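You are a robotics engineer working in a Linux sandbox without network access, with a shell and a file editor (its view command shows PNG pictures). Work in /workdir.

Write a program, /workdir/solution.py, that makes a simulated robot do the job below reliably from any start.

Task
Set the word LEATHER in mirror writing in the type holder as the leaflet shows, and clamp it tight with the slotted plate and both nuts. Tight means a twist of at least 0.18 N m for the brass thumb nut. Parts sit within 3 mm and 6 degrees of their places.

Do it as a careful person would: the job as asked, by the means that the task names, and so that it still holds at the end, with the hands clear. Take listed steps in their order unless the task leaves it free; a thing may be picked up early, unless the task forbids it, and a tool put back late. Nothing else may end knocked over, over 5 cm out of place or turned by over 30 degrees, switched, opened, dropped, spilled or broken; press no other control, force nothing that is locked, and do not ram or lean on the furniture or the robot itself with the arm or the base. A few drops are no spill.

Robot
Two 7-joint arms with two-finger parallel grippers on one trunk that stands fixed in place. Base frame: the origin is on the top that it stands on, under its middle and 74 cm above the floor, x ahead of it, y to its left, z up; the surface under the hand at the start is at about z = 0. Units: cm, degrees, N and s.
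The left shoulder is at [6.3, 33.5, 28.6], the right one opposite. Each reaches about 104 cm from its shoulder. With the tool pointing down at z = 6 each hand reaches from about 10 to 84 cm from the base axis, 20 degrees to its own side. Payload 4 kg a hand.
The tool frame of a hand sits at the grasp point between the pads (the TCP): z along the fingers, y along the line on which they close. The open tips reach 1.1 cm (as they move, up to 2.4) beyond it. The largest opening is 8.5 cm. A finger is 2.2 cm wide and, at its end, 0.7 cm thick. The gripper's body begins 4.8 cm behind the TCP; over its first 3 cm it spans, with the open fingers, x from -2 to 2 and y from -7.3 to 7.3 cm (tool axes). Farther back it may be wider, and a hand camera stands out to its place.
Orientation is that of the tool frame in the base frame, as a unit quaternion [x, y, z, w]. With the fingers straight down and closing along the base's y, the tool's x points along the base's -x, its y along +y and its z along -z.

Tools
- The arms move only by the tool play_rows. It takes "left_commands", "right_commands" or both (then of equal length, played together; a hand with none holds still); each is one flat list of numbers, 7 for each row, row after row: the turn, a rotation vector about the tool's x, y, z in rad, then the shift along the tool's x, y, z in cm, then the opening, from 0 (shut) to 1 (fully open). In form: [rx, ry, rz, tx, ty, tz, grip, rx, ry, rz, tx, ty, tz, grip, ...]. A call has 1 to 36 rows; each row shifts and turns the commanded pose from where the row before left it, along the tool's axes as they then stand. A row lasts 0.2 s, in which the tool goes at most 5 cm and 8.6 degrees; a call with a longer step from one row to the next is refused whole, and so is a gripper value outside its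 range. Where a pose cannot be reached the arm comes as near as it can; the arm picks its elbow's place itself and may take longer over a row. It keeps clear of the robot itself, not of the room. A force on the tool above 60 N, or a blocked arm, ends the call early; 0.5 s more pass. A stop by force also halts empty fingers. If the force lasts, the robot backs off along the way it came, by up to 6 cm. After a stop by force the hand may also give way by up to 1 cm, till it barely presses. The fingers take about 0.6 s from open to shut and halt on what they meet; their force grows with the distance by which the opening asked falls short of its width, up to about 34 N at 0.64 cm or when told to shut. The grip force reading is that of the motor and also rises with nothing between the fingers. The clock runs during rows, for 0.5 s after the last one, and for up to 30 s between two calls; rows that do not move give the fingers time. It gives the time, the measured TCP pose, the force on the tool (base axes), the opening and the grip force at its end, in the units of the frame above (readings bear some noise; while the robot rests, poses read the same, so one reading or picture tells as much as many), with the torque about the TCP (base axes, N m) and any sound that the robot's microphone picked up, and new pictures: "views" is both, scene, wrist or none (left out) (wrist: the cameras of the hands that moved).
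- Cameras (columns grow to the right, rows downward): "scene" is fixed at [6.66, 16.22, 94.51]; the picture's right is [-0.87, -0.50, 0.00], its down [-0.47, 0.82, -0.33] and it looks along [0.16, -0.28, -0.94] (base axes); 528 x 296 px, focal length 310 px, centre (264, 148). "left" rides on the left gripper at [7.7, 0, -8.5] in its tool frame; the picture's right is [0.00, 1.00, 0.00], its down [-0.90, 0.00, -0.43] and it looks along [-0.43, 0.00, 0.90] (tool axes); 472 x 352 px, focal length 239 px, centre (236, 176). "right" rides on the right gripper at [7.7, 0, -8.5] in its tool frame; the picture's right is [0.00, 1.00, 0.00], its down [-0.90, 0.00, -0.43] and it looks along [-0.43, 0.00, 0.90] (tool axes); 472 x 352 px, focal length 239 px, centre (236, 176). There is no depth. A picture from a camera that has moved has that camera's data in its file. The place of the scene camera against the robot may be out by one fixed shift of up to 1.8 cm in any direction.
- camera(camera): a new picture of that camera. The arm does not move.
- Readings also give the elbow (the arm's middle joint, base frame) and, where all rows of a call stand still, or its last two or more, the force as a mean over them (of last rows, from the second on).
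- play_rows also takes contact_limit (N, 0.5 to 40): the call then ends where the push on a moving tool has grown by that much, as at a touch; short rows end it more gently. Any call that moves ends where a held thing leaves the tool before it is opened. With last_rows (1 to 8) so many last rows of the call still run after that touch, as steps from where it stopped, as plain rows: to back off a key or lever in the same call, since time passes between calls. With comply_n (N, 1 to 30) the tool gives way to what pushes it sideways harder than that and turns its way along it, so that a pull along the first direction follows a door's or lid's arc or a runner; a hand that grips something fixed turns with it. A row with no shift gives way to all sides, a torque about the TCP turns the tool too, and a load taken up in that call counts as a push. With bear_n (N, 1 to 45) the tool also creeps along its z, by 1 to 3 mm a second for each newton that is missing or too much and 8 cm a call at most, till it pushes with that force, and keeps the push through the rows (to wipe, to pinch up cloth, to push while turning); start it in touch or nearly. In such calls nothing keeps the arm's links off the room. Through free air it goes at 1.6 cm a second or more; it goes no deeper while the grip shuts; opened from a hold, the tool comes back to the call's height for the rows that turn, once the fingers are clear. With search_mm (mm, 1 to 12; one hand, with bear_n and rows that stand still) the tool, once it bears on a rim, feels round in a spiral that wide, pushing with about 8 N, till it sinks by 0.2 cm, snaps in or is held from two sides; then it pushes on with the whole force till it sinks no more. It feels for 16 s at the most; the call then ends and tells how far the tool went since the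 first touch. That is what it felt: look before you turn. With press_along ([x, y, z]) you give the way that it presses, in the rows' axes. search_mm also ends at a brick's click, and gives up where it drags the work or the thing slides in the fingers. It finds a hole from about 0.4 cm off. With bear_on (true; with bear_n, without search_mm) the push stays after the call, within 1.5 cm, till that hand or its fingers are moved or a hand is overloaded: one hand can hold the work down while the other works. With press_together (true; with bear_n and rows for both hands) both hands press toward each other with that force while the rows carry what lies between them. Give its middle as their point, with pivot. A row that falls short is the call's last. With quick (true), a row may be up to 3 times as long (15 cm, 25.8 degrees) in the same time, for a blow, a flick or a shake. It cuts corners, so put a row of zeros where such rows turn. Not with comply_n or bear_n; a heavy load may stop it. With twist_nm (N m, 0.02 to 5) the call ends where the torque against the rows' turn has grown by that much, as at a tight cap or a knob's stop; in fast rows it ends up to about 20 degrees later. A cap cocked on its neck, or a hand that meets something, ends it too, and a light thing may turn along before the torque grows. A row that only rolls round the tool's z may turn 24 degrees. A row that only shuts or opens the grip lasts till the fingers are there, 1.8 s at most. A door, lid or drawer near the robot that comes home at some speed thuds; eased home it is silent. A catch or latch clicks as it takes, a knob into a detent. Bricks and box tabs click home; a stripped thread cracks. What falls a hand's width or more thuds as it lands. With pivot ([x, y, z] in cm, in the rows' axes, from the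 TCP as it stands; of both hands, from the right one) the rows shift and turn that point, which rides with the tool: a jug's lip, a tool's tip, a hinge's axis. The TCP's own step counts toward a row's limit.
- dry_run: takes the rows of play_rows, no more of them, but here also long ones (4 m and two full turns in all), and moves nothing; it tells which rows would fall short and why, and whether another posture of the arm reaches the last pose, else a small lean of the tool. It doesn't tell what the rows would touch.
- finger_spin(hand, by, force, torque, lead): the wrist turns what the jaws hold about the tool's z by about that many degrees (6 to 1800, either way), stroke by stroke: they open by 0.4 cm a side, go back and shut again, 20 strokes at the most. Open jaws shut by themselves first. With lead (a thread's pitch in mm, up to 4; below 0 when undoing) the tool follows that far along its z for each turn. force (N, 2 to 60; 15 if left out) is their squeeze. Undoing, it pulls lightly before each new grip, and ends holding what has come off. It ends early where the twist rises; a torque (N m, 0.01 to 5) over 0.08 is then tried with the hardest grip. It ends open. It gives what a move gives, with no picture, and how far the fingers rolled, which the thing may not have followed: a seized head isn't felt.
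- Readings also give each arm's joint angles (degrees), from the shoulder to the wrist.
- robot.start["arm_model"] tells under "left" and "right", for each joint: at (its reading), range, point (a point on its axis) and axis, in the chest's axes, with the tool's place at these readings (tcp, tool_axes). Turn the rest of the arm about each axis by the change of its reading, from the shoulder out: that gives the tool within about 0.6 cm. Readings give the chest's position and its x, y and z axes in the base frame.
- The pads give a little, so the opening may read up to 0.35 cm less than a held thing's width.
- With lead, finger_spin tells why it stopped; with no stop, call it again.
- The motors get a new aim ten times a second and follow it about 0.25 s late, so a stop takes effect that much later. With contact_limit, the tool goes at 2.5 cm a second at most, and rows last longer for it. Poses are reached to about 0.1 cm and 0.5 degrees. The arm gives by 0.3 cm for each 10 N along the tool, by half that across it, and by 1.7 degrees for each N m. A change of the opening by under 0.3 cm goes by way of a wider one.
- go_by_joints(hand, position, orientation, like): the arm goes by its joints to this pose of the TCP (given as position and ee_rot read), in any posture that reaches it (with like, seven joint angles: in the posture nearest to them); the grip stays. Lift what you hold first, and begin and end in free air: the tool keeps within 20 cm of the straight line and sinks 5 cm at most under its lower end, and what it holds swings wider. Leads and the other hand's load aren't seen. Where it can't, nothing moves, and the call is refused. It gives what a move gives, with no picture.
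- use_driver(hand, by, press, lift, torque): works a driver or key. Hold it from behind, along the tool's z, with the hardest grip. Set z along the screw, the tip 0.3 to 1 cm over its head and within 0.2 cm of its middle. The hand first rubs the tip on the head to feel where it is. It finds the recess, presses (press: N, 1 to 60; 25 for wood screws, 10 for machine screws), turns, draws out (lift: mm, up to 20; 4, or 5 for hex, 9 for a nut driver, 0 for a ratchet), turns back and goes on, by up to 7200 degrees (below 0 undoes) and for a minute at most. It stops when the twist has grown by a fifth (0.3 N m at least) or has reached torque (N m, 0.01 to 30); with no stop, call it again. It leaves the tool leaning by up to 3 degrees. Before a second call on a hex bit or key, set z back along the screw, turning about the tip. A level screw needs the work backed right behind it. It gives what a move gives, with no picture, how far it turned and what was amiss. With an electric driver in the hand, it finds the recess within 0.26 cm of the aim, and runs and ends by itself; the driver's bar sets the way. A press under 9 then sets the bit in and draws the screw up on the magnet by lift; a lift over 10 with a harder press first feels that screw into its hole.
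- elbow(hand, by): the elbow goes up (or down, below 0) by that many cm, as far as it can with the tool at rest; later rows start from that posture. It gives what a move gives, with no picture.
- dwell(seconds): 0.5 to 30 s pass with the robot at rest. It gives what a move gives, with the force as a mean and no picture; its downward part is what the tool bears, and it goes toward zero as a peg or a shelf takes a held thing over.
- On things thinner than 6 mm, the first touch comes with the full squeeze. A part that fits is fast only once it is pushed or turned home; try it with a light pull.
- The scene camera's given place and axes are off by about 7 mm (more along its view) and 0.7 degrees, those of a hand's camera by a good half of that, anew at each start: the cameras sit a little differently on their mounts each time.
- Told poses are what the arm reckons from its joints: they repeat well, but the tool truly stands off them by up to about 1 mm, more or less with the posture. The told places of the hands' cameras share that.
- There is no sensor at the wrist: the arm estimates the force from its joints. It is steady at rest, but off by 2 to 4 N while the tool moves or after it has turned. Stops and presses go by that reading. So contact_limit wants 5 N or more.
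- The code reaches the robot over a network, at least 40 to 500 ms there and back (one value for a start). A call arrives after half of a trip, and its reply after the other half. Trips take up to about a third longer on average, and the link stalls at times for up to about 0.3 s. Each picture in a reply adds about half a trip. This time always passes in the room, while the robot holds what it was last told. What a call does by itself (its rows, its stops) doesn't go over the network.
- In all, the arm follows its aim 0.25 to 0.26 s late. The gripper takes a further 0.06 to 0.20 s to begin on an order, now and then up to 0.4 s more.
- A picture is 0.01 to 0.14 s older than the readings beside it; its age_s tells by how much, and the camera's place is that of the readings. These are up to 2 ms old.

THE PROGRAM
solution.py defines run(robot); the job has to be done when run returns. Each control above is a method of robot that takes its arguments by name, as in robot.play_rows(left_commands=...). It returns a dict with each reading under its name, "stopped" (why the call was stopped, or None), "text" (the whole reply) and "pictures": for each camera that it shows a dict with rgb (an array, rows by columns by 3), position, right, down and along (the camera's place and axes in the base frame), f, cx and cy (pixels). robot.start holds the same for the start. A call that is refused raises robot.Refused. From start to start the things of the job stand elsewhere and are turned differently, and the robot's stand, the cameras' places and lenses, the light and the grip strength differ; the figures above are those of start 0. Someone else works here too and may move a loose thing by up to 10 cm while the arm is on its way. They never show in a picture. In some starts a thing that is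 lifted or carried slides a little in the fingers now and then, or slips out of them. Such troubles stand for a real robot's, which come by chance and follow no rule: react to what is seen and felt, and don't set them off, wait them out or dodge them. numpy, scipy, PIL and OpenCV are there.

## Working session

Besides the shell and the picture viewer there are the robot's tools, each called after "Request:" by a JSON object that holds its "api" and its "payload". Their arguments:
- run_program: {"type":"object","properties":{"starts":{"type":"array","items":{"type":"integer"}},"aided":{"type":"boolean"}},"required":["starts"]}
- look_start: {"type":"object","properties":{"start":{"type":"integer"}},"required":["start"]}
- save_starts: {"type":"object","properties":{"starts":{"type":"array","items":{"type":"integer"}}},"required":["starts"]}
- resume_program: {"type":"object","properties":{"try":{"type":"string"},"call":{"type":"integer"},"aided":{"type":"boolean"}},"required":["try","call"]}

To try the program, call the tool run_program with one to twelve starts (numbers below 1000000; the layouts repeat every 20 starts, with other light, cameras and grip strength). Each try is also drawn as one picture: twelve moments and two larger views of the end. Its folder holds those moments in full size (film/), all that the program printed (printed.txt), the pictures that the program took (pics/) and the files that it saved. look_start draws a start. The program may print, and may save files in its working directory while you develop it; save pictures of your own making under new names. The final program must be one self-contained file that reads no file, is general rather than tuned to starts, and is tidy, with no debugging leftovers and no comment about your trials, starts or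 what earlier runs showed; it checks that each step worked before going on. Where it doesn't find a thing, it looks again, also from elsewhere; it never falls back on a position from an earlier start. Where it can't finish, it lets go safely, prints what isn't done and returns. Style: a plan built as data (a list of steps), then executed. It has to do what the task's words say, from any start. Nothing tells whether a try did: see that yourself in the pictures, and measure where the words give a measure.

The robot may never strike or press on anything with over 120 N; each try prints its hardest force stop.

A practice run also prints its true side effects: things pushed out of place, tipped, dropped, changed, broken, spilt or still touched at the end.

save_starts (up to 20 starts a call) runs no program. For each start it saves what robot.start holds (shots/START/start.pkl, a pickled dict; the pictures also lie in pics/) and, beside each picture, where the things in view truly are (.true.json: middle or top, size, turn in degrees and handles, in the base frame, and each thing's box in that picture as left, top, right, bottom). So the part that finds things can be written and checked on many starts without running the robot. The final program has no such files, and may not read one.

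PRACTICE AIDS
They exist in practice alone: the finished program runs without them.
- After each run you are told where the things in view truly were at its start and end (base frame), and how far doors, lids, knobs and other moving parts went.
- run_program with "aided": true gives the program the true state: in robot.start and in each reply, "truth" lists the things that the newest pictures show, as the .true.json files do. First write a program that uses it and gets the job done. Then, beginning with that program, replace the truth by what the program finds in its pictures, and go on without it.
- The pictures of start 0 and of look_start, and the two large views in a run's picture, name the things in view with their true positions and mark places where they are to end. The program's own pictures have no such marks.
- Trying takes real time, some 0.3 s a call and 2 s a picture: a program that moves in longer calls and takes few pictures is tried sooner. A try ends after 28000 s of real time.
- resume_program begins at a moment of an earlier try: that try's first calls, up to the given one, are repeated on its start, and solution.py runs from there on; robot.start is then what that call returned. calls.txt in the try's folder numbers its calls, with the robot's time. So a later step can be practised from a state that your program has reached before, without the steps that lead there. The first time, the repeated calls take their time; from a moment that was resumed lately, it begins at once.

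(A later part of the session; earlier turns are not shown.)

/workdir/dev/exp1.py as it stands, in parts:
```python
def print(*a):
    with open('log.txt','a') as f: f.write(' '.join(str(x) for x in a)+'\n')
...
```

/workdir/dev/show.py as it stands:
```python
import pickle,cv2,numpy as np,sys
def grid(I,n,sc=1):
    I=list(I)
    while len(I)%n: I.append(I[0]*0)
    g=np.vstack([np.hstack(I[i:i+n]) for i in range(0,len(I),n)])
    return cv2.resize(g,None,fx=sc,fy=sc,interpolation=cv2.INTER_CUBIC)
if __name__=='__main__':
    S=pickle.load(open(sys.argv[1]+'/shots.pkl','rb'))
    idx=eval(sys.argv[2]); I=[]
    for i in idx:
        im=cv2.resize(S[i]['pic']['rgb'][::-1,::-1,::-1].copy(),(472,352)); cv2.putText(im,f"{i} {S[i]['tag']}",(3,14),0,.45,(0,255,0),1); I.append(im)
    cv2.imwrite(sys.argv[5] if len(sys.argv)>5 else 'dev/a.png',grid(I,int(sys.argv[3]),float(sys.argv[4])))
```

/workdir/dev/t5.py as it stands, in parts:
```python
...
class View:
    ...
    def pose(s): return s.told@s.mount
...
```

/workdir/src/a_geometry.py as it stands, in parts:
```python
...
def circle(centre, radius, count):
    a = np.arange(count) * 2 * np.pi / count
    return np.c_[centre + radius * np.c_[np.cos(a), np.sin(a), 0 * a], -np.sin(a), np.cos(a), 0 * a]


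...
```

View /workdir/dev/a.png

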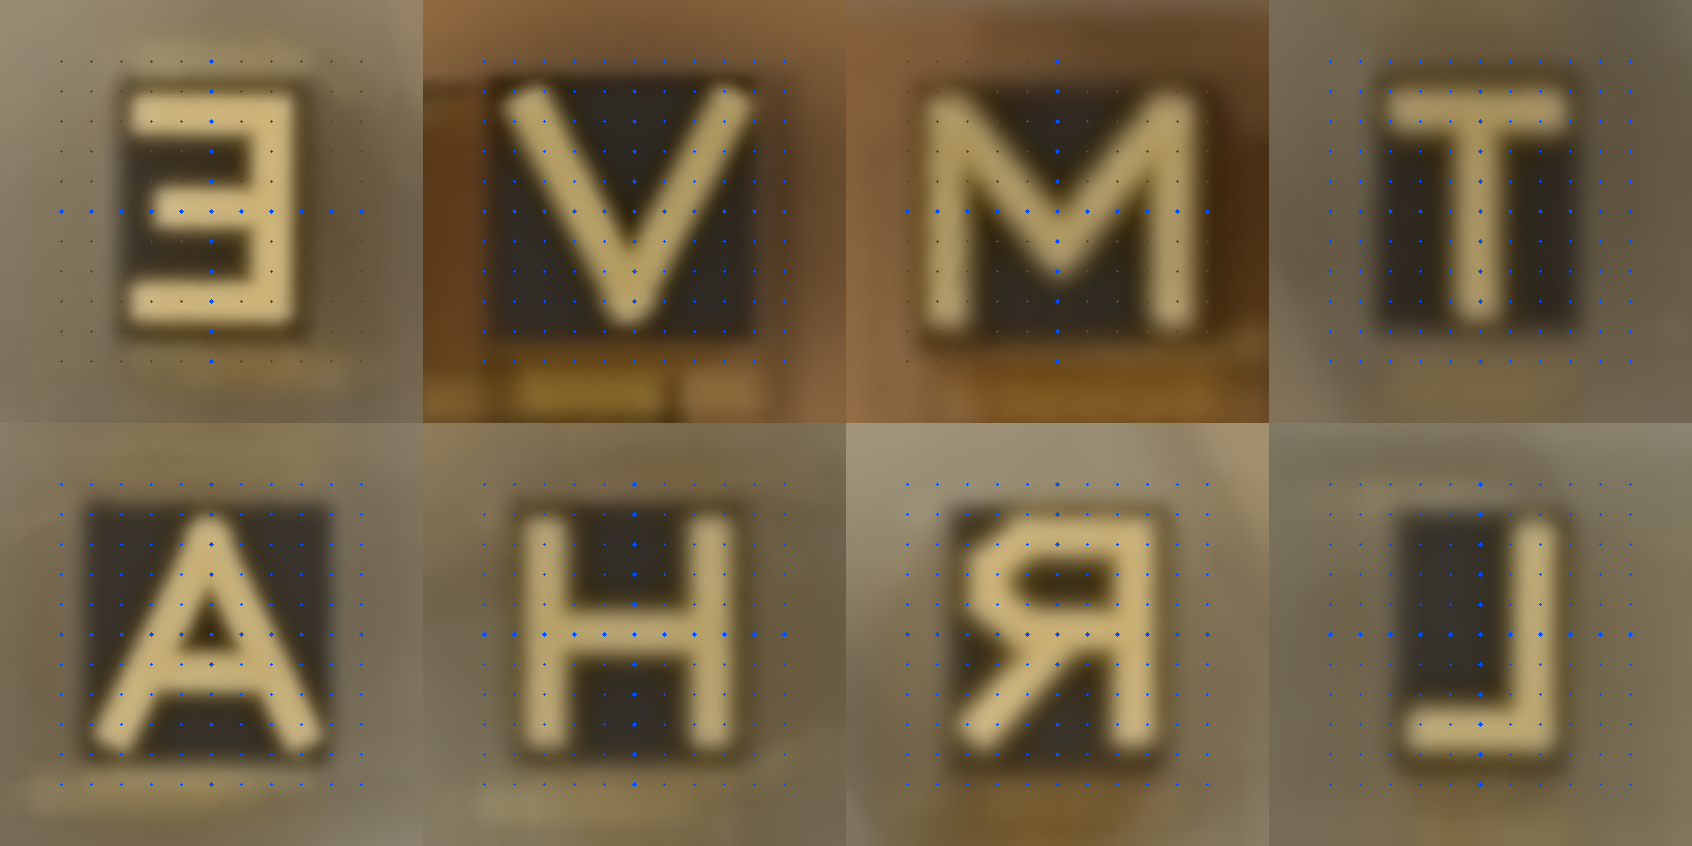

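View /workdir/dev/b.png

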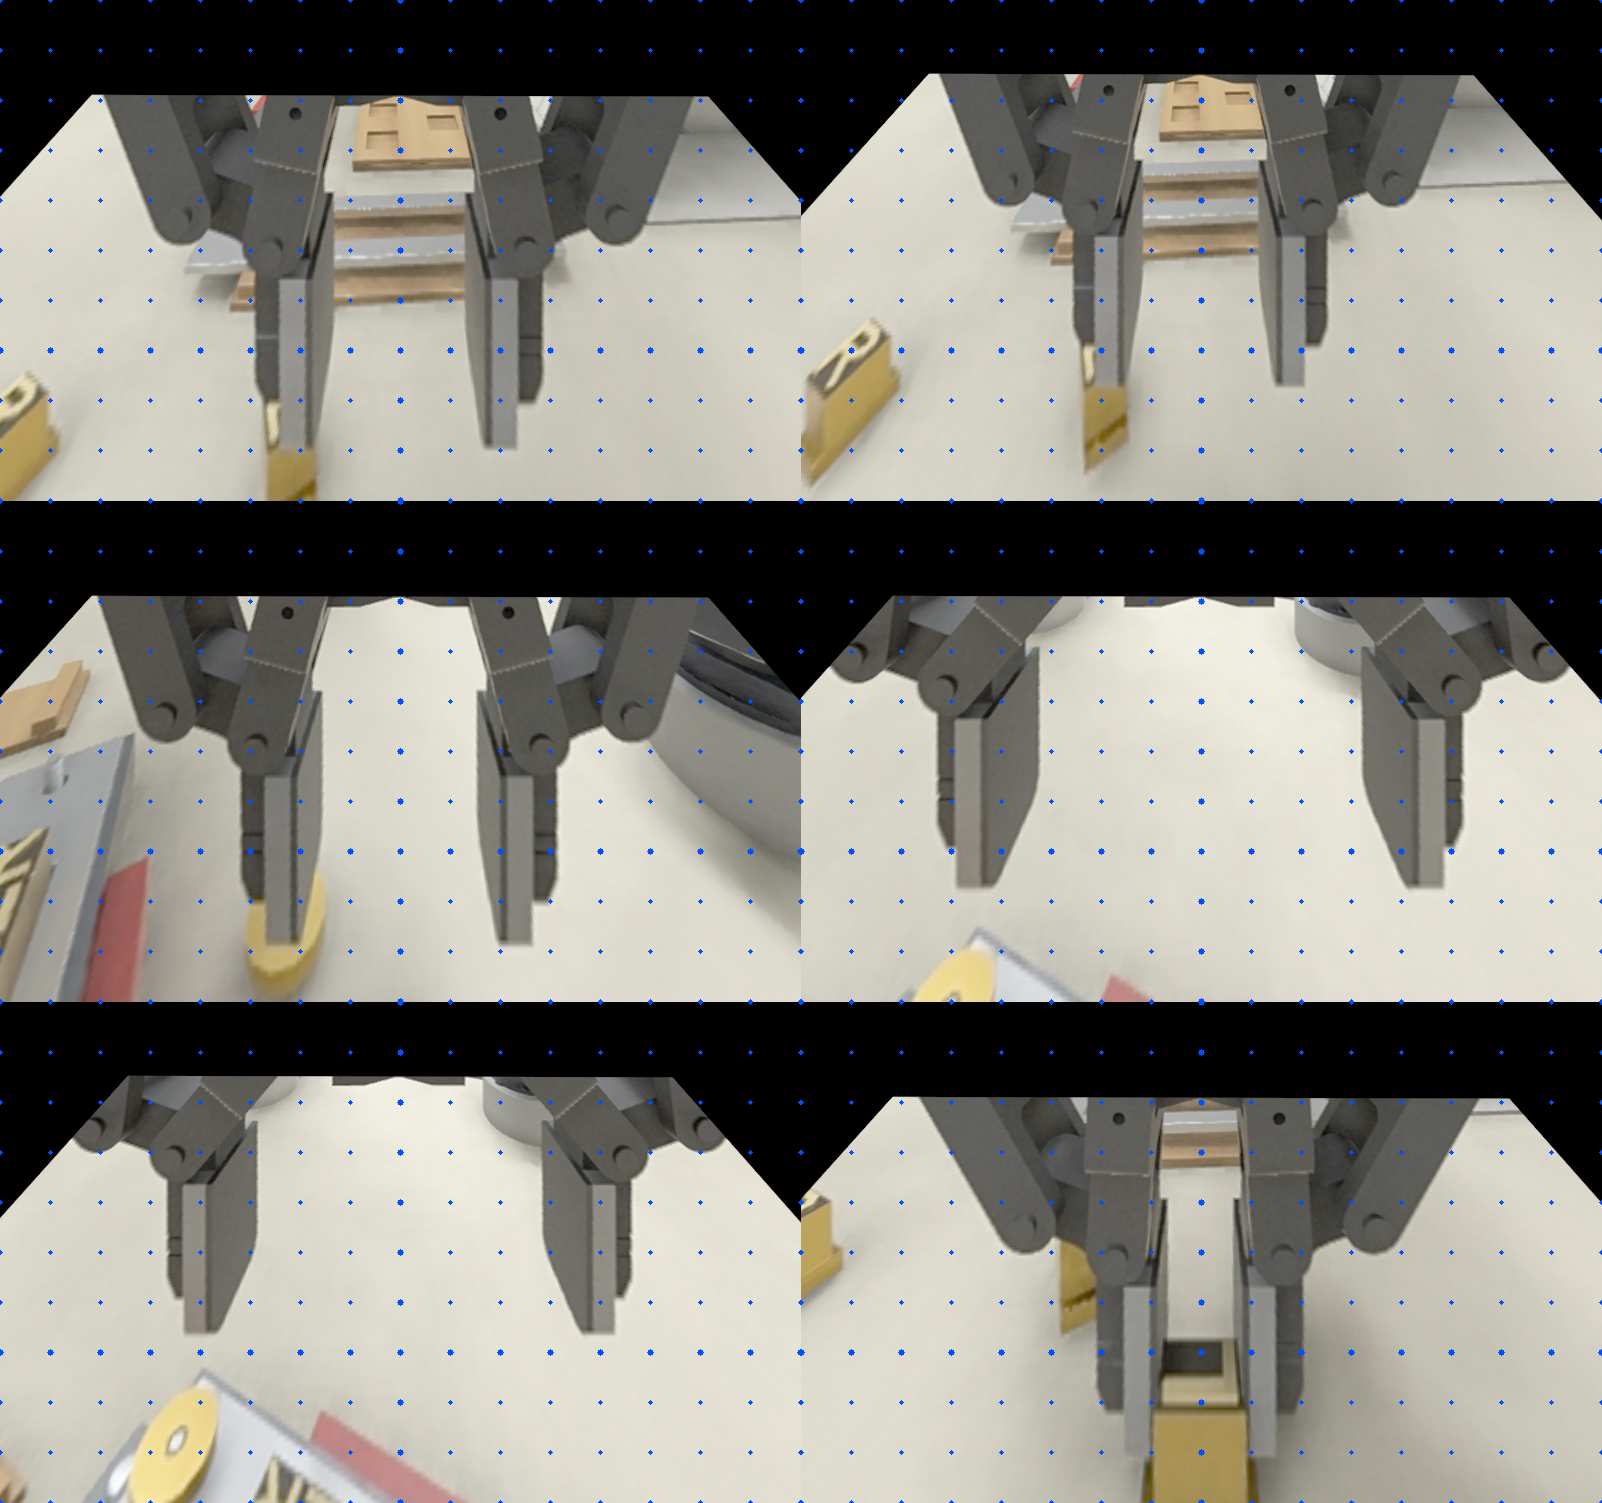

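```bash
cd /workdir && ls runs/009_start10/film | head -20 && cat > dev/t7.py <<'EOF'
from t5 import *
import json
CAL=pickle.load(open('dev/cal007.pkl','rb'))
def cloud(views):
    sift=cv2.SIFT_create(contrastThreshold=.02); F=[]
    for v in views:
        k,d=sift.detectAndCompute(v.rgb.mean(2).astype(np.uint8),(v.clear>0).astype(np.uint8))
        u=np.array([p.pt for p in k]); r=np.c_[(u-v.c)/v.f,np.ones(len(u))]@v.pose[:3,:3].T
        F.append((v.pose[:3,3],r/norm(r,axis=1,keepdims=True),d))
    P=[]
    for (a,ra,da),(b,rb,db) in combinations(F,2):
        for m,n in cv2.BFMatcher().knnMatch(da,db,k=2):
            u,v=ra[m.queryIdx],rb[m.trainIdx]
            if m.distance<.8*n.distance and u@v<.99:
                s,t=np.linalg.lstsq(np.c_[u,-v],b-a,rcond=None)[0]
                if s>10 and t>10 and norm(a+s*u-b-t*v)<.25: P.append(a+s*u)
    return np.array(P)
I=[]
for st in (20,21,24,26,27,31,32,35,37,38,39):
    S=pickle.load(open(f'runs/007_start{st}/shots.pkl','rb')); M,H=CAL[st,'left']; t=time.time()
    P=cloud([View(s['pic'],M) for s in S[:11]])
    im=np.zeros((440,360,3),np.uint8)
    for p in P: cv2.circle(im,(int(p[0]*4+20),int(280-p[1]*4)),1,(90,90,90) if p[2]<4 else (0,255-int(min(p[2],25)*10),255),-1)
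    for q in json.load(open(f'shots/{st%20}/pics/000_scene.true.json'))['things']: p=q['centre']; cv2.circle(im,(int(p[0]*4+20),int(280-p[1]*4)),4,(0,255,0),1)
    I.append(im); print(st,len(P),(P[:,2]>4).sum(),time.time()-t)
cv2.imwrite('dev/a.png',grid(I,4))
EOF
python dev/t7.py
```

```text
00_0s.png
01_16s.png
02_39s.png
03_61s.png
04_83s.png
05_105s.png
06_131s.png
07_156s.png
08_200s.png
09_238s.png
10_512s.png
11_655s.png
20 531 175 0.5985920429229736
21 566 113 0.6521966457366943
24 687 105 0.6171631813049316
26 660 128 0.6234965324401855
27 912 313 0.7067000865936279
31 579 113 0.4879491329193115
32 739 110 0.5285804271697998
35 681 181 0.5416319370269775
37 738 260 0.6556897163391113
38 770 271 0.7553739547729492
39 715 134 0.5986919403076172
```

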